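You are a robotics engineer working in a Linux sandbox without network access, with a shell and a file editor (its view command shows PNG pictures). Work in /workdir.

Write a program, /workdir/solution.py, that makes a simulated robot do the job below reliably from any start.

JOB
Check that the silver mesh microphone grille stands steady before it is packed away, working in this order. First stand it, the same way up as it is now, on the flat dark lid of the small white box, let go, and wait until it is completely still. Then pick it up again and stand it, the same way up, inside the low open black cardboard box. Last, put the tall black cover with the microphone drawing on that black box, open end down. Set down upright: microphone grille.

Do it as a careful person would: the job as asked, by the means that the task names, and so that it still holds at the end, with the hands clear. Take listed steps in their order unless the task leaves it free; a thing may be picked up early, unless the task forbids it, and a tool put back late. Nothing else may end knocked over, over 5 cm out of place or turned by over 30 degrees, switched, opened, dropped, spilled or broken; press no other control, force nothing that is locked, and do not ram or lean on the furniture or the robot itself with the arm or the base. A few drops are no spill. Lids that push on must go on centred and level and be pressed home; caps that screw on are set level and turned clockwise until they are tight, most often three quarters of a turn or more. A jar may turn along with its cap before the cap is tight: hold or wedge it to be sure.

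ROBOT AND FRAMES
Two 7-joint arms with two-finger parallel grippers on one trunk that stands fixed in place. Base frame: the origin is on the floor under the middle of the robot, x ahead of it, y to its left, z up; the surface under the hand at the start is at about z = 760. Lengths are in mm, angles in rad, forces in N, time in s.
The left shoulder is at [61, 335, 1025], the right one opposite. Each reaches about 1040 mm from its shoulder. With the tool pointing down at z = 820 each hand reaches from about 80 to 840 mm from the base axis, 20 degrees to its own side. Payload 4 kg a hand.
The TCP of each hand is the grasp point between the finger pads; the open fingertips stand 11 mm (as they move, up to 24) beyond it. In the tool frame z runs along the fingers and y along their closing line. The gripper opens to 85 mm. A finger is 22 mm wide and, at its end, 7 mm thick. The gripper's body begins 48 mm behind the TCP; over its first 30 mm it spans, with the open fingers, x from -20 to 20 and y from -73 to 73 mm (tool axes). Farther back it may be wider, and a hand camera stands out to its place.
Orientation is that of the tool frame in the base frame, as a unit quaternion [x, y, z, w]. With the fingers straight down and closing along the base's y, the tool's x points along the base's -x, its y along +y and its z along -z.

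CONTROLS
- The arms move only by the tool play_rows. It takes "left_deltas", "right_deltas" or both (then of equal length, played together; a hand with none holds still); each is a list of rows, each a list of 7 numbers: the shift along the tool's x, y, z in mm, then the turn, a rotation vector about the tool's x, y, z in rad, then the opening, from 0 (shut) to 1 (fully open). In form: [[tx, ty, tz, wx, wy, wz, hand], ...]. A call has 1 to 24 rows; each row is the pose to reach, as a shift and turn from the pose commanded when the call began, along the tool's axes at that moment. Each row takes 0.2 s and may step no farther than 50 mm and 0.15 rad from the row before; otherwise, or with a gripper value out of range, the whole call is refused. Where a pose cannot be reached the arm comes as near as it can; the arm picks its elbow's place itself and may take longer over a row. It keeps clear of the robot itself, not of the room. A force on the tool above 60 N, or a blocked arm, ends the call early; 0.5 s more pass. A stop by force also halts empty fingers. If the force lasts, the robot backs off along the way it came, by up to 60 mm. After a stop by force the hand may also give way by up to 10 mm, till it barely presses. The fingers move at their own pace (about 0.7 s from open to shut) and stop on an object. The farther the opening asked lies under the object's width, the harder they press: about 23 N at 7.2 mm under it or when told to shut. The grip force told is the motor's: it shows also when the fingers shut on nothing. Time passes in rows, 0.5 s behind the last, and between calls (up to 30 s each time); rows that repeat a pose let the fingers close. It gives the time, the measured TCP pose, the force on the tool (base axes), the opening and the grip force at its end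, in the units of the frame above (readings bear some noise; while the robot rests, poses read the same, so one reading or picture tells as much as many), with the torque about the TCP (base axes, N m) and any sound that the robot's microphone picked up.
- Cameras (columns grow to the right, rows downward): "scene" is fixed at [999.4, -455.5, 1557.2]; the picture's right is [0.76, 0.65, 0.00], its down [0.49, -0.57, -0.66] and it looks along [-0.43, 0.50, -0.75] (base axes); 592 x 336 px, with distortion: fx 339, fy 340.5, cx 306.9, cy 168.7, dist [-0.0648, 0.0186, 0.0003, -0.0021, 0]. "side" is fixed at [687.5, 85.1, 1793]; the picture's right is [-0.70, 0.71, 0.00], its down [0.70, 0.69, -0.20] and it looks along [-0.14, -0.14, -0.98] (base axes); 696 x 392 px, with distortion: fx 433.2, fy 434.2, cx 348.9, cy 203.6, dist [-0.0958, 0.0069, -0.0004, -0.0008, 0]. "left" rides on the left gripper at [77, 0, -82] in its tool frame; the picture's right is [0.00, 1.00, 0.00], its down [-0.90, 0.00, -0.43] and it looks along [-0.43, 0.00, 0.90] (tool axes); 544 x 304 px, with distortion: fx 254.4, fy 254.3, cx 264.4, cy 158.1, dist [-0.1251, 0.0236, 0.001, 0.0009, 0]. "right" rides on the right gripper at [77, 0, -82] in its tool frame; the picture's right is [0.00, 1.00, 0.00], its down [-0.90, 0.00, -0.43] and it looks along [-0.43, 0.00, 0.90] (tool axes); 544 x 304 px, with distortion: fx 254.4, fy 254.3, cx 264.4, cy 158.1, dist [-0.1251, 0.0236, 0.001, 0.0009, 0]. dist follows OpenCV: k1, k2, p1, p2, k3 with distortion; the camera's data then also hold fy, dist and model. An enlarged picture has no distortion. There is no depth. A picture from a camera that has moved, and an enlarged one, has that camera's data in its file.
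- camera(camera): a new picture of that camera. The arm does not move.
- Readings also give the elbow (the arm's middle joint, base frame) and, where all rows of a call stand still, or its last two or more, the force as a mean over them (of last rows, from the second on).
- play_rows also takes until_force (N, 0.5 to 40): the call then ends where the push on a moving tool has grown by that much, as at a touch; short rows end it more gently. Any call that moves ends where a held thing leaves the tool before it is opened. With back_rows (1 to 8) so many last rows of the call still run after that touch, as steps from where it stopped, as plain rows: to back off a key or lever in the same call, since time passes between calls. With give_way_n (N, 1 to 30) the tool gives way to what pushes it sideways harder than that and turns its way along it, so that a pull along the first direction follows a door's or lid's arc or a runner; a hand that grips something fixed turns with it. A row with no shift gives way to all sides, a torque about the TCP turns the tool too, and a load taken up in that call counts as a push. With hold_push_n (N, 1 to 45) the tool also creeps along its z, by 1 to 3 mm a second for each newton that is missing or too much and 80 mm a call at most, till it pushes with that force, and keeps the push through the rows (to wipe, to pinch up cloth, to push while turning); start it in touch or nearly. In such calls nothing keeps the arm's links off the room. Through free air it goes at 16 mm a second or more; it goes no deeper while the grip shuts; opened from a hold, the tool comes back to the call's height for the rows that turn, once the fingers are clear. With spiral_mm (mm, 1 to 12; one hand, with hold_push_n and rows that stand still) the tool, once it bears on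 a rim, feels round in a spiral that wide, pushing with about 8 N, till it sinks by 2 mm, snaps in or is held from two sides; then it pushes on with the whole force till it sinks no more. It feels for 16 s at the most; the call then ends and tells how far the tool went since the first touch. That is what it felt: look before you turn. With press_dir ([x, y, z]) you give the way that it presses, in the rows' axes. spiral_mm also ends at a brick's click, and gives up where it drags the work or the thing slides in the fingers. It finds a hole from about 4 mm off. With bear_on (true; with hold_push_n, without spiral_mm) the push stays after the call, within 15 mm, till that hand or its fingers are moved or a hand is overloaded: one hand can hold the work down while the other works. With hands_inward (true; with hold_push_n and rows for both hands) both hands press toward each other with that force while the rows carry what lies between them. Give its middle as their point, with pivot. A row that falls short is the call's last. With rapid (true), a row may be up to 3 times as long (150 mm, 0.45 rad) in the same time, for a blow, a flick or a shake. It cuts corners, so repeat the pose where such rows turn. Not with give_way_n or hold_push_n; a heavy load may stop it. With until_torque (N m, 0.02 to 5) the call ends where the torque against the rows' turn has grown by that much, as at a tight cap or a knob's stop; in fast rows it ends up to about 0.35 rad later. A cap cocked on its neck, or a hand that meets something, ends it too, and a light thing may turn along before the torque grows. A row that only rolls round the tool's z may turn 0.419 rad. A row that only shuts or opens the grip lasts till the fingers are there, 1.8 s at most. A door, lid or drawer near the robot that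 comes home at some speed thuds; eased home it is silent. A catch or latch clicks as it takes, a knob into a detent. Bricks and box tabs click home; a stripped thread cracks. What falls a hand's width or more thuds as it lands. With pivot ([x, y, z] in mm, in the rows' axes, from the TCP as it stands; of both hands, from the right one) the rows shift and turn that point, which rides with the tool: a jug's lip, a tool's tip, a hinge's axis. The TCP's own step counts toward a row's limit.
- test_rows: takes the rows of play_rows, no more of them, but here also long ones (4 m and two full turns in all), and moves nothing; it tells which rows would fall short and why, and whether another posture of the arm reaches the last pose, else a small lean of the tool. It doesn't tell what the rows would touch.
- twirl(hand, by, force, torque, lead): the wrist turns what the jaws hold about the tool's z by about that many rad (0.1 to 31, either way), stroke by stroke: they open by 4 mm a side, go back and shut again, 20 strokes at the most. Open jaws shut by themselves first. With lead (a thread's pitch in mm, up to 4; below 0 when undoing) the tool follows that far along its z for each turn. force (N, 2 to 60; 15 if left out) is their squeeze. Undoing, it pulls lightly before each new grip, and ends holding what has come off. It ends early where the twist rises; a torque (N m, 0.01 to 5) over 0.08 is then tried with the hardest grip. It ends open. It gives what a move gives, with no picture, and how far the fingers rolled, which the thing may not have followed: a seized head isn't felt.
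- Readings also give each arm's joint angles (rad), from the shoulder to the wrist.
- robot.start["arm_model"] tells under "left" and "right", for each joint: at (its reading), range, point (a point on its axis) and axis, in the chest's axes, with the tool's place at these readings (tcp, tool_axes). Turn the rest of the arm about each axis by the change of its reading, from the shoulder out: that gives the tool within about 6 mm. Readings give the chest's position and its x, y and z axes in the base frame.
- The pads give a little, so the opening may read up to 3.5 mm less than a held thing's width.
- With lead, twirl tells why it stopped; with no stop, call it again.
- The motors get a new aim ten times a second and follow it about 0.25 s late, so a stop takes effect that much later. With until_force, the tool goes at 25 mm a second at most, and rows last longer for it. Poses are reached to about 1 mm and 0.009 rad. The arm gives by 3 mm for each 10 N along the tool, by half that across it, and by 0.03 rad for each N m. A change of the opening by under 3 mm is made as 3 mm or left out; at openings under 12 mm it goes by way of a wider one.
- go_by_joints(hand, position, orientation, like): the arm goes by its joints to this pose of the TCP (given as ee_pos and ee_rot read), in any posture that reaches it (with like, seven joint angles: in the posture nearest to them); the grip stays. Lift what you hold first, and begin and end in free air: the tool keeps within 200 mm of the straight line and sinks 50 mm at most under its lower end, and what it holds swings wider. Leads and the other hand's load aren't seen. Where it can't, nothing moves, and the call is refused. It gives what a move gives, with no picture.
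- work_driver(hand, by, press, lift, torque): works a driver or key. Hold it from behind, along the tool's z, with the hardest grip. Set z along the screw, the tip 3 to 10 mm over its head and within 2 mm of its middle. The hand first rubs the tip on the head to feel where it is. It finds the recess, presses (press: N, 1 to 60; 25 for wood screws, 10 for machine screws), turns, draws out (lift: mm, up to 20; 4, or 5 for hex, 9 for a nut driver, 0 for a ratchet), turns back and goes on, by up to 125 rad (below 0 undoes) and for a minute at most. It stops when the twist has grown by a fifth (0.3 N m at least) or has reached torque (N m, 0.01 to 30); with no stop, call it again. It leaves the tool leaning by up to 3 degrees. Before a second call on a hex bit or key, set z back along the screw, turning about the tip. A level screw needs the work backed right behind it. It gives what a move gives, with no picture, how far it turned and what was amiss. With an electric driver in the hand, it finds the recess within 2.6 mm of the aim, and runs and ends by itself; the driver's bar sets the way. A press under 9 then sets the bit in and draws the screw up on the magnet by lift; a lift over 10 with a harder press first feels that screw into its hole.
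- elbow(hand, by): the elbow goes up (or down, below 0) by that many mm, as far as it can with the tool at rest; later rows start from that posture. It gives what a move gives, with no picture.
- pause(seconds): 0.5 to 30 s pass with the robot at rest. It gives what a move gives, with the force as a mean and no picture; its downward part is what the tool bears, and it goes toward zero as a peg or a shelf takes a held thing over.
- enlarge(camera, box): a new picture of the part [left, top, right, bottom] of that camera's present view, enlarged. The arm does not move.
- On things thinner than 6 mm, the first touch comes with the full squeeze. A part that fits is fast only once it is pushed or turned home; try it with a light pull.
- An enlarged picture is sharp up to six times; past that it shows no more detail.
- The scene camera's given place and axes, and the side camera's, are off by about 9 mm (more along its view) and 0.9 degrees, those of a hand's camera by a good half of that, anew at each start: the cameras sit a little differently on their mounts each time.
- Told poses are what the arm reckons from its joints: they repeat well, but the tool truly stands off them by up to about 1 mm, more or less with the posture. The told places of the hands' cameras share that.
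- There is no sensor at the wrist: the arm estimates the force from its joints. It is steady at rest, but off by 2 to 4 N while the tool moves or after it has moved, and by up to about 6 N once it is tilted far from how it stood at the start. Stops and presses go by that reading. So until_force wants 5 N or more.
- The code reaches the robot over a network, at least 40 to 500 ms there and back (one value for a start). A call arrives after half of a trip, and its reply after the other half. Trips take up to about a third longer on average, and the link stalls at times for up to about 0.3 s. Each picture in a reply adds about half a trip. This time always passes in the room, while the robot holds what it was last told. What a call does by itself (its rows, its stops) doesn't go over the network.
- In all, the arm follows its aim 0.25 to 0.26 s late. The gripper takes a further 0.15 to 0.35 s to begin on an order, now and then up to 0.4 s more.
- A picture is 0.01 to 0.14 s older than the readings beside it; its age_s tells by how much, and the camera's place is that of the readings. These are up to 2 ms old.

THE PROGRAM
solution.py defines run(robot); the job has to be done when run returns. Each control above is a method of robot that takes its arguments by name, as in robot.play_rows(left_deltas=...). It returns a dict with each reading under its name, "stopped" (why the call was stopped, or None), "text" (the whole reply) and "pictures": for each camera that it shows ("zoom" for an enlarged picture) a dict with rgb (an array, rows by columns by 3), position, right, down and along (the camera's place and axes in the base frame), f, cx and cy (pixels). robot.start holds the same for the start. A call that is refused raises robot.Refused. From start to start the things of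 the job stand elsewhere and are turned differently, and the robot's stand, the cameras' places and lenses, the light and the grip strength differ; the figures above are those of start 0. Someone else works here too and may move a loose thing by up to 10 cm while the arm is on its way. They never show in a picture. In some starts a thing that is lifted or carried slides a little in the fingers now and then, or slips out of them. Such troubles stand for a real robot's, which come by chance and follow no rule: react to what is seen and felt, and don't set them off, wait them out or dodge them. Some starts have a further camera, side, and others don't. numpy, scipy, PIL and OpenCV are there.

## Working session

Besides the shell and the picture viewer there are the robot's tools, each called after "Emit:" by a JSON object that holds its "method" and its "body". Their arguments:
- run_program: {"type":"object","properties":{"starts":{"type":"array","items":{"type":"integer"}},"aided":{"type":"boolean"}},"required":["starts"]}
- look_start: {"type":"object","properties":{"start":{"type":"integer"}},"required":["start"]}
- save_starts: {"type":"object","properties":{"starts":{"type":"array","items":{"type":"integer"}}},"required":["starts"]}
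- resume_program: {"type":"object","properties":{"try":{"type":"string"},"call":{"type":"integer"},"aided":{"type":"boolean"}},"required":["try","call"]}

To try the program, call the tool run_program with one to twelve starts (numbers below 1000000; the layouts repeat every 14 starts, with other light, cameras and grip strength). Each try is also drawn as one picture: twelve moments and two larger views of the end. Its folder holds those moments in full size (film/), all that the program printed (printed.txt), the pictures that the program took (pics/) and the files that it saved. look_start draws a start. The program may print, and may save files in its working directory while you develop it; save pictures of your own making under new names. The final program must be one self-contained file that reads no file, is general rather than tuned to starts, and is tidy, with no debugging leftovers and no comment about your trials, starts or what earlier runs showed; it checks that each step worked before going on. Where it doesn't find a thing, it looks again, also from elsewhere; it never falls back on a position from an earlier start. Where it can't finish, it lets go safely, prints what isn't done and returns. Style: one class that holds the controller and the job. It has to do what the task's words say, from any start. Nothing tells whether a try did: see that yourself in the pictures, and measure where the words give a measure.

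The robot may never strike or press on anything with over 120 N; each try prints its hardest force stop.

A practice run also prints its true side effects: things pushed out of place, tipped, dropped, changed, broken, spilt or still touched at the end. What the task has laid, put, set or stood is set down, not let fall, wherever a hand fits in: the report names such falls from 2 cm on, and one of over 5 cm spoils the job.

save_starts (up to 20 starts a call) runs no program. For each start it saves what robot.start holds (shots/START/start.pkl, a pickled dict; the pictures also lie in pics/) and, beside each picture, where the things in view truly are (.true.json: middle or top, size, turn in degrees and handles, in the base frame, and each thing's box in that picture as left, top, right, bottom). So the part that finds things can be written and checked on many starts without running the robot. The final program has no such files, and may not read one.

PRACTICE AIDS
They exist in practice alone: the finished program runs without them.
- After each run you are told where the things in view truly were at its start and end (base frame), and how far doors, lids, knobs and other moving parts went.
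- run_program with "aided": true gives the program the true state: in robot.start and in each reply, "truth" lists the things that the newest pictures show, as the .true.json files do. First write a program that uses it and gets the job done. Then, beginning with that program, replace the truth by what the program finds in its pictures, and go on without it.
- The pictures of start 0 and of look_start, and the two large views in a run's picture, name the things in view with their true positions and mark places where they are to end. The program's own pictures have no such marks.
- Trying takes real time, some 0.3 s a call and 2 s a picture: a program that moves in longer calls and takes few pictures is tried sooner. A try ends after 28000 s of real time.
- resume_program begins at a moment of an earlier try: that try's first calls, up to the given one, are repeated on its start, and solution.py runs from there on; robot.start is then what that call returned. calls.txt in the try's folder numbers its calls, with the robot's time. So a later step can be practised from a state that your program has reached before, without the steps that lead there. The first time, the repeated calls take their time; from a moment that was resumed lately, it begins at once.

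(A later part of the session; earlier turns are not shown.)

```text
truly, parts that move: top c piano key turns from 0 (shut) to 4 (open) degrees: -0 at the start, -0 to -0 on the way, -0 at the end; high b piano key turns from 0 (shut) to 4 (open) degrees: -0 at the start, -0 to -0 on the way, -0 at the end; high a piano key turns from 0 (shut) to 4 (open) degrees: -0 at the start, -0 to -0 on the way, -0 at the end; high g piano key turns from 0 (shut) to 4 (open) degrees: -0 at the start, -0 to -0 on the way, -0 at the end; high f piano key turns from 0 (shut) to 4 (open) degrees: -0 at the start, -0 to -0 on the way, -0 at the end; high a sharp piano key turns from 0 (shut) to 4 (open) degrees: -0 at the start, -0 to -0 on the way, -0 at the end; earphone case lid turns from 0 (shut) to 120 (open) degrees: -0 at the start, -0 to -0 on the way, -0 at the end; high g sharp piano key turns from 0 (shut) to 4 (open) degrees: -0 at the start, -0 to -0 on the way, -0 at the end
Done: the grille stood steady and is packed under its cover.

start 2081: the program ran to its end; ended at 573 s after 355 calls; force stops 0; side effects: mic box lid was dropped, not set down; picture: runs/042_start2081/film.png
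truly, at the start (base frame, mm): microphone grille middle [411.0, 166.0, 787.0], turned 38.0 degrees; cable box lid middle [868.0, -88.0, 807.0], turned -112.0 degrees; microphone box top [893.0, 5.0, 764.0], turned -115.0 degrees; microphone box lid middle [473.0, -135.0, 823.0], turned 152.0 degrees; microphone box middle [893.0, 5.0, 785.0], turned -115.0 degrees; music keyboard cord middle [621.0, -87.0, 768.0]; top c piano key middle [662.0, 46.0, 783.0], turned to -0.0 degrees (shut 0.0, open 4.0); high b piano key middle [671.0, 63.0, 783.0], turned to -0.0 degrees (shut 0.0, open 4.0); high a piano key middle [681.0, 83.0, 783.0], turned to -0.0 degrees (shut 0.0, open 4.0); earphone case lid middle [430.0, 450.0, 779.0], turned to -0.0 degrees (shut 0.0, open 120.0); high g piano key middle [693.0, 100.0, 783.0], turned to -0.0 degrees (shut 0.0, open 4.0); high a sharp piano key middle [697.0, 58.0, 787.0], turned to -0.0 degrees (shut 0.0, open 4.0); sticky note middle [834.0, 301.0, 1002.0], turned -112.0 degrees
truly, at the end (base frame, mm): microphone grille middle [879.0, 12.0, 791.0], turned 86.0 degrees; cable box lid middle [868.0, -87.0, 807.0], turned -112.0 degrees; microphone box top [893.0, 5.0, 764.0], turned -115.0 degrees; microphone box lid middle [623.0, -93.0, 809.0], turned 113.0 degrees; microphone box middle [893.0, 5.0, 785.0], turned -115.0 degrees; top c piano key middle [662.0, 46.0, 783.0], turned to -0.0 degrees (shut 0.0, open 4.0); high b piano key middle [671.0, 63.0, 783.0], turned to -0.0 degrees (shut 0.0, open 4.0); high a sharp piano key middle [697.0, 58.0, 787.0], turned to -0.0 degrees (shut 0.0, open 4.0); music keyboard cord middle [622.0, -85.0, 767.0]; high a piano key middle [681.0, 83.0, 783.0], turned to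 -0.0 degrees (shut 0.0, open 4.0); high g sharp piano key middle [710.0, 75.0, 787.0], turned to -0.0 degrees (shut 0.0, open 4.0); high g piano key middle [693.0, 100.0, 783.0], turned to -0.0 degrees (shut 0.0, open 4.0); high f sharp piano key middle [722.0, 91.0, 787.0], turned to -0.0 degrees (shut 0.0, open 4.0); high f piano key middle [709.0, 114.0, 783.0], turned to -0.0 degrees (shut 0.0, open 4.0); high e piano key middle [720.0, 129.0, 783.0], turned to -0.0 degrees (shut 0.0, open 4.0); wooden palm rest middle [773.0, 31.0, 770.0], turned -124.0 degrees
truly, parts that move: top c piano key turns from 0 (shut) to 4 (open) degrees: -0 at the start, -0 to -0 on the way, -0 at the end; high b piano key turns from 0 (shut) to 4 (open) degrees: -0 at the start, -0 to -0 on the way, -0 at the end; high a piano key turns from 0 (shut) to 4 (open) degrees: -0 at the start, -0 to -0 on the way, -0 at the end; earphone case lid turns from 0 (shut) to 120 (open) degrees: -0 at the start, -0 to -0 on the way, -0 at the end; high g piano key turns from 0 (shut) to 4 (open) degrees: -0 at the start, -0 to -0 on the way, -0 at the end; high a sharp piano key turns from 0 (shut) to 4 (open) degrees: -0 at the start, -0 to -0 on the way, -0 at the end; high f piano key turns from 0 (shut) to 4 (open) degrees: -0 at the start, -0 to -0 on the way, -0 at the end; high g sharp piano key turns from 0 (shut) to 4 (open) degrees: -0 at the start, -0 to -0 on the way, -0 at the end
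Setback: the hand did not get through: stopped in row 10 (left hand): the held thing left the tool; the commanded pose is now the measured one
Setback: the cover was not found
Setback: the cover was not found
Not done: putting the cover on the black box

start 3082: the program ran to its end; ended at 250 s after 172 calls; force stops 0; side effects: none; picture: runs/042_start3082/film.png
truly, at the start (base frame, mm): microphone grille middle [247.0, 193.0, 787.0], turned 7.0 degrees; cable box lid middle [868.0, -88.0, 807.0], turned -112.0 degrees; microphone box top [893.0, 5.0, 764.0], turned -115.0 degrees; microphone box lid middle [496.0, -96.0, 823.0], turned 71.0 degrees; microphone box middle [893.0, 5.0, 785.0], turned -115.0 degrees; mouse pad middle [653.0, 334.0, 761.0], turned -118.0 degrees; music keyboard cord middle [621.0, -87.0, 768.0]; earphone case lid middle [430.0, 450.0, 779.0], turned to -0.0 degrees (shut 0.0, open 120.0); high a piano key middle [681.0, 83.0, 783.0], turned to -0.0 degrees (shut 0.0, open 4.0); high g piano key middle [693.0, 100.0, 783.0], turned to -0.0 degrees (shut 0.0, open 4.0); high b piano key middle [671.0, 63.0, 783.0], turned to -0.0 degrees (shut 0.0, open 4.0); sticky note middle [834.0, 301.0, 1002.0], turned -112.0 degrees; high f piano key middle [709.0, 114.0, 783.0], turned to -0.0 degrees (shut 0.0, open 4.0); high e piano key middle [720.0, 129.0, 783.0], turned to -0.0 degrees (shut 0.0, open 4.0); earphone case middle [430.0, 450.0, 766.0], turned -90.0 degrees; top c piano key middle [662.0, 46.0, 783.0], turned to -0.0 degrees (shut 0.0, open 4.0)
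truly, at the end (base frame, mm): microphone grille middle [882.0, 15.0, 791.0], turned 92.0 degrees; cable box lid middle [868.0, -88.0, 807.0], turned -112.0 degrees; microphone box top [895.0, 7.0, 764.0], turned -115.0 degrees; microphone box lid middle [896.0, 6.0, 827.0], turned 65.0 degrees; microphone box middle [895.0, 7.0, 785.0], turned -115.0 degrees; high a piano key middle [681.0, 83.0, 783.0], turned to -0.0 degrees (shut 0.0, open 4.0); high g piano key middle [693.0, 100.0, 783.0], turned to -0.0 degrees (shut 0.0, open 4.0); high b piano key middle [671.0, 63.0, 783.0], turned to -0.0 degrees (shut 0.0, open 4.0); high a sharp piano key middle [697.0, 58.0, 787.0], turned to -0.0 degrees (shut 0.0, open 4.0); high g sharp piano key middle [710.0, 75.0, 787.0], turned to -0.0 degrees (shut 0.0, open 4.0); top c piano key middle [662.0, 46.0, 783.0], turned to -0.0 degrees (shut 0.0, open 4.0); high f piano key middle [709.0, 114.0, 783.0], turned to -0.0 degrees (shut 0.0, open 4.0); high f sharp piano key middle [722.0, 91.0, 787.0], turned to -0.0 degrees (shut 0.0, open 4.0); high e piano key middle [720.0, 129.0, 783.0], turned to -0.0 degrees (shut 0.0, open 4.0); high d piano key middle [730.0, 149.0, 783.0], turned to -0.0 degrees (shut 0.0, open 4.0); high d sharp piano key middle [746.0, 124.0, 787.0], turned to -0.0 degrees (shut 0.0, open 4.0)
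truly, parts that move: earphone case lid turns from 0 (shut) to 120 (open) degrees: -0 at the start, -0 to -0 on the way, -0 at the end; high a piano key turns from 0 (shut) to 4 (open) degrees: -0 at the start, -0 to -0 on the way, -0 at the end; high g piano key turns from 0 (shut) to 4 (open) degrees: -0 at the start, -0 to -0 on the way, -0 at the end; high b piano key turns from 0 (shut) to 4 (open) degrees: -0 at the start, -0 to -0 on the way, -0 at the end; high f piano key turns from 0 (shut) to 4 (open) degrees: -0 at the start, -0 to -0 on the way, -0 at the end; high e piano key turns from 0 (shut) to 4 (open) degrees: -0 at the start, -0 to -0 on the way, -0 at the end; top c piano key turns from 0 (shut) to 4 (open) degrees: -0 at the start, -0 to -0 on the way, -0 at the end; high d piano key turns from 0 (shut) to 4 (open) degrees: -0 at the start, -0 to -0 on the way, -0 at the end
Done: the grille stood steady and is packed under its cover.

start 4083: the program ran to its end; ended at 559 s after 354 calls; force stops 0; side effects: none; picture: runs/042_start4083/film.png
truly, at the start (base frame, mm): microphone grille middle [411.0, 166.0, 787.0], turned 38.0 degrees; cable box lid middle [868.0, -88.0, 807.0], turned -112.0 degrees; microphone box top [893.0, 5.0, 764.0], turned -115.0 degrees; microphone box lid middle [473.0, -135.0, 823.0], turned 152.0 degrees; microphone box middle [893.0, 5.0, 785.0], turned -115.0 degrees; music keyboard cord middle [621.0, -87.0, 768.0]; earphone case lid middle [430.0, 450.0, 779.0], turned to -0.0 degrees (shut 0.0, open 120.0); top c piano key middle [662.0, 46.0, 783.0], turned to -0.0 degrees (shut 0.0, open 4.0); high b piano key middle [671.0, 63.0, 783.0], turned to -0.0 degrees (shut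 0.0, open 4.0); high a piano key middle [681.0, 83.0, 783.0], turned to -0.0 degrees (shut 0.0, open 4.0); high g piano key middle [693.0, 100.0, 783.0], turned to -0.0 degrees (shut 0.0, open 4.0); earphone case middle [430.0, 450.0, 766.0], turned -90.0 degrees; high f piano key middle [709.0, 114.0, 783.0], turned to -0.0 degrees (shut 0.0, open 4.0); high a sharp piano key middle [697.0, 58.0, 787.0], turned to -0.0 degrees (shut 0.0, open 4.0); mouse pad middle [653.0, 334.0, 761.0], turned -118.0 degrees; high e piano key middle [720.0, 129.0, 783.0], turned to -0.0 degrees (shut 0.0, open 4.0)
truly, at the end (base frame, mm): microphone grille middle [880.0, 12.0, 791.0], turned 87.0 degrees; cable box lid middle [868.0, -88.0, 807.0], turned -112.0 degrees; microphone box top [893.0, 5.0, 764.0], turned -115.0 degrees; microphone box lid middle [615.0, -96.0, 810.0], turned 77.0 degrees; microphone box middle [893.0, 5.0, 785.0], turned -115.0 degrees; music keyboard cord middle [622.0, -84.0, 768.0]; top c piano key middle [662.0, 46.0, 783.0], turned to -0.0 degrees (shut 0.0, open 4.0); high a sharp piano key middle [697.0, 58.0, 787.0], turned to -0.0 degrees (shut 0.0, open 4.0); high b piano key middle [671.0, 63.0, 783.0], turned to -0.0 degrees (shut 0.0, open 4.0); cable box middle [868.0, -88.0, 783.0], turned -112.0 degrees; high g sharp piano key middle [710.0, 75.0, 787.0], turned to -0.0 degrees (shut 0.0, open 4.0); wooden palm rest middle [773.0, 31.0, 770.0], turned -124.0 degrees; high a piano key middle [681.0, 83.0, 783.0], turned to -0.0 degrees (shut 0.0, open 4.0); high f sharp piano key middle [722.0, 91.0, 787.0], turned to -0.0 degrees (shut 0.0, open 4.0); high g piano key middle [693.0, 100.0, 783.0], turned to -0.0 degrees (shut 0.0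, open 4.0); high f piano key middle [709.0, 114.0, 783.0], turned to -0.0 degrees (shut 0.0, open 4.0)
truly, parts that move: earphone case lid turns from 0 (shut) to 120 (open) degrees: -0 at the start, -0 to -0 on the way, -0 at the end; top c piano key turns from 0 (shut) to 4 (open) degrees: -0 at the start, -0 to -0 on the way, -0 at the end; high b piano key turns from 0 (shut) to 4 (open) degrees: -0 at the start, -0 to -0 on the way, -0 at the end; high a piano key turns from 0 (shut) to 4 (open) degrees: -0 at the start, -0 to -0 on the way, -0 at the end; high g piano key turns from 0 (shut) to 4 (open) degrees: -0 at the start, -0 to -0 on the way, -0 at the end; high f piano key turns from 0 (shut) to 4 (open) degrees: -0 at the start, -0 to -0 on the way, -0 at the end; high a sharp piano key turns from 0 (shut) to 4 (open) degrees: -0 at the start, -0 to -0 on the way, -0 at the end; high e piano key turns from 0 (shut) to 4 (open) degrees: -0 at the start, -0 to -0 on the way, -0 at the end
Setback: the hand did not get through: stopped in row 10 (left hand): the held thing left the tool; the commanded pose is now the measured one
Setback: the cover was not found
Setback: the cover was not found
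Not done: putting the cover on the black box

start 5084: the program ran to its end; ended at 226 s after 177 calls; force stops 0; side effects: none; picture: runs/042_start5084/film.png
truly, at the start (base frame, mm): microphone grille middle [247.0, 193.0, 787.0], turned 7.0 degrees; cable box lid middle [868.0, -88.0, 807.0], turned -112.0 degrees; microphone box top [893.0, 5.0, 764.0], turned -115.0 degrees; microphone box lid middle [496.0, -96.0, 823.0], turned 71.0 degrees; microphone box middle [893.0, 5.0, 785.0], turned -115.0 degrees; music keyboard cord middle [621.0, -87.0, 768.0]; top c piano key middle [662.0, 46.0, 783.0], turned to -0.0 degrees (shut 0.0, open 4.0); high b piano key middle [671.0, 63.0, 783.0], turned to -0.0 degrees (shut 0.0, open 4.0); high a sharp piano key middle [697.0, 58.0, 787.0], turned to -0.0 degrees (shut 0.0, open 4.0); high a piano key middle [681.0, 83.0, 783.0], turned to -0.0 degrees (shut 0.0, open 4.0); earphone case lid middle [430.0, 450.0, 779.0], turned to -0.0 degrees (shut 0.0, open 120.0); high g sharp piano key middle [710.0, 75.0, 787.0], turned to -0.0 degrees (shut 0.0, open 4.0); high g piano key middle [693.0, 100.0, 783.0], turned to -0.0 degrees (shut 0.0, open 4.0); earphone case middle [430.0, 450.0, 766.0], turned -90.0 degrees; high f piano key middle [709.0, 114.0, 783.0], turned to -0.0 degrees (shut 0.0, open 4.0); sticky note middle [834.0, 301.0, 1002.0], turned -112.0 degrees
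truly, at the end (base frame, mm): microphone grille middle [883.0, 13.0, 791.0], turned 90.0 degrees; cable box lid middle [868.0, -88.0, 807.0], turned -112.0 degrees; microphone box top [897.0, 7.0, 764.0], turned -115.0 degrees; microphone box lid middle [897.0, 6.0, 827.0], turned 65.0 degrees; microphone box middle [897.0, 7.0, 785.0], turned -115.0 degrees; high a piano key middle [681.0, 83.0, 783.0], turned to -0.0 degrees (shut 0.0, open 4.0); high g piano key middle [693.0, 100.0, 783.0], turned to -0.0 degrees (shut 0.0, open 4.0); high b piano key middle [671.0, 63.0, 783.0], turned to -0.0 degrees (shut 0.0, open 4.0); high a sharp piano key middle [697.0, 58.0, 787.0], turned to -0.0 degrees (shut 0.0, open 4.0); high g sharp piano key middle [710.0, 75.0, 787.0], turned to -0.0 degrees (shut 0.0, open 4.0); top c piano key middle [662.0, 46.0, 783.0], turned to -0.0 degrees (shut 0.0, open 4.0); high f piano key middle [709.0, 114.0, 783.0], turned to -0.0 degrees (shut 0.0, open 4.0); high f sharp piano key middle [722.0, 91.0, 787.0], turned to -0.0 degrees (shut 0.0, open 4.0); high e piano key middle [720.0, 129.0, 783.0], turned to -0.0 degrees (shut 0.0, open 4.0); high d piano key middle [730.0, 149.0, 783.0], turned to -0.0 degrees (shut 0.0, open 4.0); high d sharp piano key middle [746.0, 124.0, 787.0], turned to -0.0 degrees (shut 0.0, open 4.0)
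truly, parts that move: top c piano key turns from 0 (shut) to 4 (open) degrees: -0 at the start, -0 to -0 on the way, -0 at the end; high b piano key turns from 0 (shut) to 4 (open) degrees: -0 at the start, -0 to -0 on the way, -0 at the end; high a sharp piano key turns from 0 (shut) to 4 (open) degrees: -0 at the start, -0 to -0 on the way, -0 at the end; high a piano key turns from 0 (shut) to 4 (open) degrees: -0 at the start, -0 to -0 on the way, -0 at the end; earphone case lid turns from 0 (shut) to 120 (open) degrees: -0 at the start, -0 to -0 on the way, -0 at the end; high g sharp piano key turns from 0 (shut) to 4 (open) degrees: -0 at the start, -0 to -0 on the way, -0 at the end; high g piano key turns from 0 (shut) to 4 (open) degrees: -0 at the start, -0 to -0 on the way, -0 at the end; high f piano key turns from 0 (shut) to 4 (open) degrees: -0 at the start, -0 to -0 on the way, -0 at the end
Done: the grille stood steady and is packed under its cover.

start 6085: the program ran to its end; ended at 215 s after 167 calls; force stops 0; side effects: none; picture: runs/042_start6085/film.png
truly, at the start (base frame, mm): microphone grille middle [411.0, 166.0, 787.0], turned 38.0 degrees; cable box lid middle [868.0, -88.0, 807.0], turned -112.0 degrees; microphone box top [893.0, 5.0, 764.0], turned -115.0 degrees; microphone box lid middle [473.0, -135.0, 823.0], turned 152.0 degrees; microphone box middle [893.0, 5.0, 785.0], turned -115.0 degrees; music keyboard cord middle [621.0, -87.0, 768.0]; top c piano key middle [662.0, 46.0, 783.0], turned to -0.0 degrees (shut 0.0, open 4.0); high b piano key middle [671.0, 63.0, 783.0], turned to -0.0 degrees (shut 0.0, open 4.0); high a sharp piano key middle [697.0, 58.0, 787.0], turned to -0.0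 degrees (shut 0.0, open 4.0); high a piano key middle [681.0, 83.0, 783.0], turned to -0.0 degrees (shut 0.0, open 4.0); high g piano key middle [693.0, 100.0, 783.0], turned to -0.0 degrees (shut 0.0, open 4.0); high g sharp piano key middle [710.0, 75.0, 787.0], turned to -0.0 degrees (shut 0.0, open 4.0); high f piano key middle [709.0, 114.0, 783.0], turned to -0.0 degrees (shut 0.0, open 4.0); high e piano key middle [720.0, 129.0, 783.0], turned to -0.0 degrees (shut 0.0, open 4.0); high f sharp piano key middle [722.0, 91.0, 787.0], turned to -0.0 degrees (shut 0.0, open 4.0)
truly, at the end (base frame, mm): microphone grille middle [883.0, 13.0, 791.0], turned 86.0 degrees; cable box lid middle [868.0, -88.0, 807.0], turned -112.0 degrees; microphone box top [897.0, 5.0, 764.0], turned -116.0 degrees; microphone box lid middle [897.0, 5.0, 827.0], turned -116.0 degrees; microphone box middle [897.0, 5.0, 785.0], turned -116.0 degrees; high a piano key middle [681.0, 83.0, 783.0], turned to -0.0 degrees (shut 0.0, open 4.0); high g piano key middle [693.0, 100.0, 783.0], turned to -0.0 degrees (shut 0.0, open 4.0); high b piano key middle [671.0, 63.0, 783.0], turned to -0.0 degrees (shut 0.0, open 4.0); high a sharp piano key middle [697.0, 58.0, 787.0], turned to -0.0 degrees (shut 0.0, open 4.0); top c piano key middle [662.0, 46.0, 783.0], turned to -0.0 degrees (shut 0.0, open 4.0); high g sharp piano key middle [710.0, 75.0, 787.0], turned to -0.0 degrees (shut 0.0, open 4.0); high f piano key middle [709.0, 114.0, 783.0], turned to -0.0 degrees (shut 0.0, open 4.0); high f sharp piano key middle [722.0, 91.0, 787.0], turned to -0.0 degrees (shut 0.0, open 4.0); high e piano key middle [720.0, 129.0, 783.0], turned to -0.0 degrees (shut 0.0, open 4.0); high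 d piano key middle [730.0, 149.0, 783.0], turned to -0.0 degrees (shut 0.0, open 4.0); high d sharp piano key middle [746.0, 124.0, 787.0], turned to -0.0 degrees (shut 0.0, open 4.0)
truly, parts that move: top c piano key turns from 0 (shut) to 4 (open) degrees: -0 at the start, -0 to -0 on the way, -0 at the end; high b piano key turns from 0 (shut) to 4 (open) degrees: -0 at the start, -0 to -0 on the way, -0 at the end; high a sharp piano key turns from 0 (shut) to 4 (open) degrees: -0 at the start, -0 to -0 on the way, -0 at the end; high a piano key turns from 0 (shut) to 4 (open) degrees: -0 at the start, -0 to -0 on the way, -0 at the end; high g piano key turns from 0 (shut) to 4 (open) degrees: -0 at the start, -0 to -0 on the way, -0 at the end; high g sharp piano key turns from 0 (shut) to 4 (open) degrees: -0 at the start, -0 to -0 on the way, -0 at the end; high f piano key turns from 0 (shut) to 4 (open) degrees: -0 at the start, -0 to -0 on the way, -0 at the end; high e piano key turns from 0 (shut) to 4 (open) degrees: -0 at the start, -0 to -0 on the way, -0 at the end
Done: the grille stood steady and is packed under its cover.

start 7086: the program ran to its end; ended at 266 s after 171 calls; force stops 0; side effects: none; picture: runs/042_start7086/film.png
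truly, at the start (base frame, mm): microphone grille middle [247.0, 193.0, 787.0], turned 7.0 degrees; cable box lid middle [868.0, -87.0, 807.0], turned -112.0 degrees; microphone box top [893.0, 5.0, 764.0], turned -115.0 degrees; microphone box lid middle [496.0, -96.0, 823.0], turned 71.0 degrees; microphone box middle [893.0, 5.0, 785.0], turned -115.0 degrees; music keyboard cord middle [621.0, -87.0, 768.0]; top c piano key middle [662.0, 46.0, 783.0], turned to -0.0 degrees (shut 0.0, open 4.0); high b piano key middle [671.0, 64.0, 783.0], turned to -0.0 degrees (shut 0.0, open 4.0); high a piano key middle [681.0, 83.0, 783.0], turned to -0.0 degrees (shut 0.0, open 4.0); sticky note middle [834.0, 302.0, 1002.0], turned -112.0 degrees
truly, at the end (base frame, mm): microphone grille middle [881.0, 14.0, 791.0], turned 86.0 degrees; cable box lid middle [868.0, -87.0, 807.0], turned -112.0 degrees; microphone box top [895.0, 8.0, 764.0], turned -116.0 degrees; microphone box lid middle [896.0, 7.0, 827.0], turned 64.0 degrees; microphone box middle [895.0, 8.0, 785.0], turned -116.0 degrees; high a piano key middle [681.0, 83.0, 783.0], turned to -0.0 degrees (shut 0.0, open 4.0); high g piano key middle [693.0, 100.0, 783.0], turned to -0.0 degrees (shut 0.0, open 4.0); high b piano key middle [671.0, 64.0, 783.0], turned to -0.0 degrees (shut 0.0, open 4.0); high a sharp piano key middle [697.0, 58.0, 787.0], turned to -0.0 degrees (shut 0.0, open 4.0); high g sharp piano key middle [710.0, 75.0, 787.0], turned to -0.0 degrees (shut 0.0, open 4.0); top c piano key middle [662.0, 46.0, 783.0], turned to -0.0 degrees (shut 0.0, open 4.0); high f piano key middle [709.0, 115.0, 783.0], turned to -0.0 degrees (shut 0.0, open 4.0); high f sharp piano key middle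 [722.0, 91.0, 787.0], turned to -0.0 degrees (shut 0.0, open 4.0); high e piano key middle [720.0, 129.0, 783.0], turned to -0.0 degrees (shut 0.0, open 4.0); high d piano key middle [730.0, 149.0, 783.0], turned to -0.0 degrees (shut 0.0, open 4.0); high d sharp piano key middle [746.0, 124.0, 787.0], turned to -0.0 degrees (shut 0.0, open 4.0)
truly, parts that move: top c piano key turns from 0 (shut) to 4 (open) degrees: -0 at the start, -0 to -0 on the way, -0 at the end; high b piano key turns from 0 (shut) to 4 (open) degrees: -0 at the start, -0 to -0 on the way, -0 at the end; high a piano key turns from 0 (shut) to 4 (open) degrees: -0 at the start, -0 to -0 on the way, -0 at the end; high g piano key turns from 0 (shut) to 4 (open) degrees: -0 at the start, -0 to -0 on the way, -0 at the end; high a sharp piano key turns from 0 (shut) to 4 (open) degrees: -0 at the start, -0 to -0 on the way, -0 at the end; high f piano key turns from 0 (shut) to 4 (open) degrees: -0 at the start, -0 to -0 on the way, -0 at the end; high g sharp piano key turns from 0 (shut) to 4 (open) degrees: -0 at the start, -0 to -0 on the way, -0 at the end; high e piano key turns from 0 (shut) to 4 (open) degrees: -0 at the start, -0 to -0 on the way, -0 at the end
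Done: the grille stood steady and is packed under its cover.

start 8087: the program ran to its end; ended at 348 s after 207 calls; force stops 0; side effects: none; picture: runs/042_start8087/film.png
truly, at the start (base frame, mm): microphone grille middle [411.0, 166.0, 787.0], turned 38.0 degrees; cable box lid middle [868.0, -88.0, 807.0], turned -112.0 degrees; microphone box top [893.0, 5.0, 764.0], turned -115.0 degrees; microphone box lid middle [473.0, -135.0, 823.0], turned 152.0 degrees; microphone box middle [893.0, 5.0, 785.0], turned -115.0 degrees; sticky note middle [834.0, 301.0, 1002.0], turned -112.0 degrees; mouse pad middle [653.0, 334.0, 761.0], turned -118.0 degrees; high a piano key middle [681.0, 83.0, 783.0], turned to -0.0 degrees (shut 0.0, open 4.0); high g piano key middle [693.0, 100.0, 783.0], turned to -0.0 degrees (shut 0.0, open 4.0); high b piano key middle [671.0, 63.0, 783.0], turned to -0.0 degrees (shut 0.0, open 4.0); high f piano key middle [709.0, 114.0, 783.0], turned to -0.0 degrees (shut 0.0, open 4.0); top c piano key middle [662.0, 46.0, 783.0], turned to -0.0 degrees (shut 0.0, open 4.0); high e piano key middle [720.0, 129.0, 783.0], turned to -0.0 degrees (shut 0.0, open 4.0); high d piano key middle [730.0, 149.0, 783.0], turned to -0.0 degrees (shut 0.0, open 4.0); earphone case lid middle [430.0, 450.0, 779.0], turned to -0.0 degrees (shut 0.0, open 120.0); high g sharp piano key middle [710.0, 75.0, 787.0], turned to -0.0 degrees (shut 0.0, open 4.0)
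truly, at the end (base frame, mm): microphone grille middle [881.0, 13.0, 791.0], turned 81.0 degrees; cable box lid middle [868.0, -88.0, 807.0], turned -112.0 degrees; microphone box top [896.0, 7.0, 764.0], turned -115.0 degrees; microphone box lid middle [894.0, 7.0, 827.0], turned -115.0 degrees; microphone box middle [896.0, 7.0, 785.0], turned -115.0 degrees; high a piano key middle [681.0, 83.0, 783.0], turned to -0.0 degrees (shut 0.0, open 4.0); high g piano key middle [693.0, 100.0, 783.0], turned to -0.0 degrees (shut 0.0, open 4.0); high b piano key middle [671.0, 63.0, 783.0], turned to -0.0 degrees (shut 0.0, open 4.0); high a sharp piano key middle [697.0, 58.0, 787.0], turned to -0.0 degrees (shut 0.0, open 4.0); high g sharp piano key middle [710.0, 75.0, 787.0], turned to -0.0 degrees (shut 0.0, open 4.0); high f piano key middle [709.0, 114.0, 783.0], turned to -0.0 degrees (shut 0.0, open 4.0); top c piano key middle [662.0, 46.0, 783.0], turned to -0.0 degrees (shut 0.0, open 4.0); high f sharp piano key middle [722.0, 91.0, 787.0], turned to -0.0 degrees (shut 0.0, open 4.0); high e piano key middle [720.0, 129.0, 783.0], turned to -0.0 degrees (shut 0.0, open 4.0); high d piano key middle [730.0, 149.0, 783.0], turned to -0.0 degrees (shut 0.0, open 4.0); high d sharp piano key middle [746.0, 124.0, 787.0], turned to -0.0 degrees (shut 0.0, open 4.0)
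truly, parts that move: high a piano key turns from 0 (shut) to 4 (open) degrees: -0 at the start, -0 to -0 on the way, -0 at the end; high g piano key turns from 0 (shut) to 4 (open) degrees: -0 at the start, -0 to -0 on the way, -0 at the end; high b piano key turns from 0 (shut) to 4 (open) degrees: -0 at the start, -0 to -0 on the way, -0 at the end; high f piano key turns from 0 (shut) to 4 (open) degrees: -0 at the start, -0 to -0 on the way, -0 at the end; top c piano key turns from 0 (shut) to 4 (open) degrees: -0 at the start, -0 to -0 on the way, -0 at the end; high e piano key turns from 0 (shut) to 4 (open) degrees: -0 at the start, -0 to -0 on the way, -0 at the end; high d piano key turns from 0 (shut) to 4 (open) degrees: -0 at the start, -0 to -0 on the way, -0 at the end; earphone case lid turns from 0 (shut) to 120 (open) degrees: -0 at the start, -0 to -0 on the way, -0 at the end
Setback: the hand did not get up: stopped in row 1 (left hand): the held thing left the tool; the commanded pose is now the measured one
Done: the grille stood steady and is packed under its cover.

start 9088: the program ran to its end; ended at 253 s after 178 calls; force stops 0; side effects: none; picture: runs/042_start9088/film.png
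truly, at the start (base frame, mm): microphone grille middle [247.0, 193.0, 787.0], turned 7.0 degrees; cable box lid middle [868.0, -88.0, 807.0], turned -112.0 degrees; microphone box top [893.0, 5.0, 764.0], turned -115.0 degrees; microphone box lid middle [496.0, -96.0, 823.0], turned 71.0 degrees; microphone box middle [893.0, 5.0, 785.0], turned -115.0 degrees; music keyboard cord middle [621.0, -87.0, 768.0]; earphone case lid middle [430.0, 450.0, 779.0], turned to -0.0 degrees (shut 0.0, open 120.0); earphone case middle [430.0, 450.0, 766.0], turned -90.0 degrees; top c piano key middle [662.0, 46.0, 783.0], turned to -0.0 degrees (shut 0.0, open 4.0); high a piano key middle [681.0, 83.0, 783.0], turned to -0.0 degrees (shut 0.0, open 4.0); high b piano key middle [671.0, 63.0, 783.0], turned to -0.0 degrees (shut 0.0, open 4.0); mouse pad middle [653.0, 334.0, 761.0], turned -118.0 degrees; high g piano key middle [693.0, 100.0, 783.0], turned to -0.0 degrees (shut 0.0, open 4.0); high f piano key middle [709.0, 114.0, 783.0], turned to -0.0 degrees (shut 0.0, open 4.0); high a sharp piano key middle [697.0, 58.0, 787.0], turned to -0.0 degrees (shut 0.0, open 4.0); high e piano key middle [720.0, 129.0, 783.0], turned to -0.0 degrees (shut 0.0, open 4.0)
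truly, at the end (base frame, mm): microphone grille middle [882.0, 15.0, 791.0], turned 92.0 degrees; cable box lid middle [868.0, -88.0, 807.0], turned -112.0 degrees; microphone box top [896.0, 7.0, 764.0], turned -115.0 degrees; microphone box lid middle [897.0, 6.0, 827.0], turned 65.0 degrees; microphone box middle [896.0, 7.0, 785.0], turned -115.0 degrees; high a piano key middle [681.0, 83.0, 783.0], turned to -0.0 degrees (shut 0.0, open 4.0); high g piano key middle [693.0, 100.0, 783.0], turned to -0.0 degrees (shut 0.0, open 4.0); high b piano key middle [671.0, 63.0, 783.0], turned to -0.0 degrees (shut 0.0, open 4.0); high a sharp piano key middle [697.0, 58.0, 787.0], turned to -0.0 degrees (shut 0.0, open 4.0); high g sharp piano key middle [710.0, 75.0, 787.0], turned to -0.0 degrees (shut 0.0, open 4.0); top c piano key middle [662.0, 46.0, 783.0], turned to -0.0 degrees (shut 0.0, open 4.0); high f piano key middle [709.0, 114.0, 783.0], turned to -0.0 degrees (shut 0.0, open 4.0); high f sharp piano key middle [722.0, 91.0, 787.0], turned to -0.0 degrees (shut 0.0, open 4.0); high e piano key middle [720.0, 129.0, 783.0], turned to -0.0 degrees (shut 0.0, open 4.0); high d piano key middle [730.0, 149.0, 783.0], turned to -0.0 degrees (shut 0.0, open 4.0); high d sharp piano key middle [746.0, 124.0, 787.0], turned to -0.0 degrees (shut 0.0, open 4.0)
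truly, parts that move: earphone case lid turns from 0 (shut) to 120 (open) degrees: -0 at the start, -0 to -0 on the way, -0 at the end; top c piano key turns from 0 (shut) to 4 (open) degrees: -0 at the start, -0 to -0 on the way, -0 at the end; high a piano key turns from 0 (shut) to 4 (open) degrees: -0 at the start, -0 to -0 on the way, -0 at the end; high b piano key turns from 0 (shut) to 4 (open) degrees: -0 at the start, -0 to -0 on the way, -0 at the end; high g piano key turns from 0 (shut) to 4 (open) degrees: -0 at the start, -0 to -0 on the way, -0 at the end; high f piano key turns from 0 (shut) to 4 (open) degrees: -0 at the start, -0 to -0 on the way, -0 at the end; high a sharp piano key turns from 0 (shut) to 4 (open) degrees: -0 at the start, -0 to -0 on the way, -0 at the end; high e piano key turns from 0 (shut) to 4 (open) degrees: -0 at the start, -0 to -0 on the way, -0 at the end
Done: the grille stood steady and is packed under its cover.

start 10089: the program ran to its end; ended at 268 s after 204 calls; force stops 0; side effects: none; picture: runs/042_start10089/film.png
truly, at the start (base frame, mm): microphone grille middle [411.0, 166.0, 787.0], turned 38.0 degrees; cable box lid middle [868.0, -88.0, 807.0], turned -112.0 degrees; microphone box top [893.0, 5.0, 764.0], turned -115.0 degrees; microphone box lid middle [473.0, -135.0, 823.0], turned 152.0 degrees; microphone box middle [893.0, 5.0, 785.0], turned -115.0 degrees; mouse pad middle [653.0, 334.0, 761.0], turned -118.0 degrees; sticky note middle [834.0, 301.0, 1002.0], turned -112.0 degrees; earphone case lid middle [430.0, 450.0, 779.0], turned to -0.0 degrees (shut 0.0, open 120.0); high a piano key middle [681.0, 83.0, 783.0], turned to -0.0 degrees (shut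 0.0, open 4.0); high g piano key middle [693.0, 100.0, 783.0], turned to -0.0 degrees (shut 0.0, open 4.0); high b piano key middle [671.0, 63.0, 783.0], turned to -0.0 degrees (shut 0.0, open 4.0); high f piano key middle [709.0, 114.0, 783.0], turned to -0.0 degrees (shut 0.0, open 4.0); high e piano key middle [720.0, 129.0, 783.0], turned to -0.0 degrees (shut 0.0, open 4.0); top c piano key middle [662.0, 46.0, 783.0], turned to -0.0 degrees (shut 0.0, open 4.0); high d piano key middle [730.0, 149.0, 783.0], turned to -0.0 degrees (shut 0.0, open 4.0); earphone case middle [430.0, 450.0, 766.0], turned -90.0 degrees
truly, at the end (base frame, mm): microphone grille middle [889.0, 13.0, 791.0], turned 84.0 degrees; cable box lid middle [868.0, -88.0, 807.0], turned -112.0 degrees; microphone box top [902.0, 6.0, 764.0], turned -115.0 degrees; microphone box lid middle [901.0, 6.0, 827.0], turned -115.0 degrees; microphone box middle [902.0, 6.0, 785.0], turned -115.0 degrees; high a piano key middle [681.0, 83.0, 783.0], turned to -0.0 degrees (shut 0.0, open 4.0); high g piano key middle [693.0, 100.0, 783.0], turned to -0.0 degrees (shut 0.0, open 4.0); high b piano key middle [671.0, 63.0, 783.0], turned to -0.0 degrees (shut 0.0, open 4.0); high f piano key middle [709.0, 114.0, 783.0], turned to -0.0 degrees (shut 0.0, open 4.0); high g sharp piano key middle [710.0, 75.0, 787.0], turned to -0.0 degrees (shut 0.0, open 4.0); high a sharp piano key middle [697.0, 58.0, 787.0], turned to -0.0 degrees (shut 0.0, open 4.0); top c piano key middle [662.0, 46.0, 783.0], turned to -0.0 degrees (shut 0.0, open 4.0); high f sharp piano key middle [722.0, 91.0, 787.0], turned to -0.0 degrees (shut 0.0, open 4.0); high e piano key middle [720.0, 129.0, 783.0], turned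 to -0.0 degrees (shut 0.0, open 4.0); high d piano key middle [730.0, 149.0, 783.0], turned to -0.0 degrees (shut 0.0, open 4.0); high d sharp piano key middle [746.0, 124.0, 787.0], turned to -0.0 degrees (shut 0.0, open 4.0)
truly, parts that move: earphone case lid turns from 0 (shut) to 120 (open) degrees: -0 at the start, -0 to -0 on the way, -0 at the end; high a piano key turns from 0 (shut) to 4 (open) degrees: -0 at the start, -0 to -0 on the way, -0 at the end; high g piano key turns from 0 (shut) to 4 (open) degrees: -0 at the start, -0 to -0 on the way, -0 at the end; high b piano key turns from 0 (shut) to 4 (open) degrees: -0 at the start, -0 to -0 on the way, -0 at the end; high f piano key turns from 0 (shut) to 4 (open) degrees: -0 at the start, -0 to -0 on the way, -0 at the end; high e piano key turns from 0 (shut) to 4 (open) degrees: -0 at the start, -0 to -0 on the way, -0 at the end; top c piano key turns from 0 (shut) to 4 (open) degrees: -0 at the start, -0 to -0 on the way, -0 at the end; high d piano key turns from 0 (shut) to 4 (open) degrees: -0 at the start, -0 to -0 on the way, -0 at the end
Done: the grille stood steady and is packed under its cover.
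```

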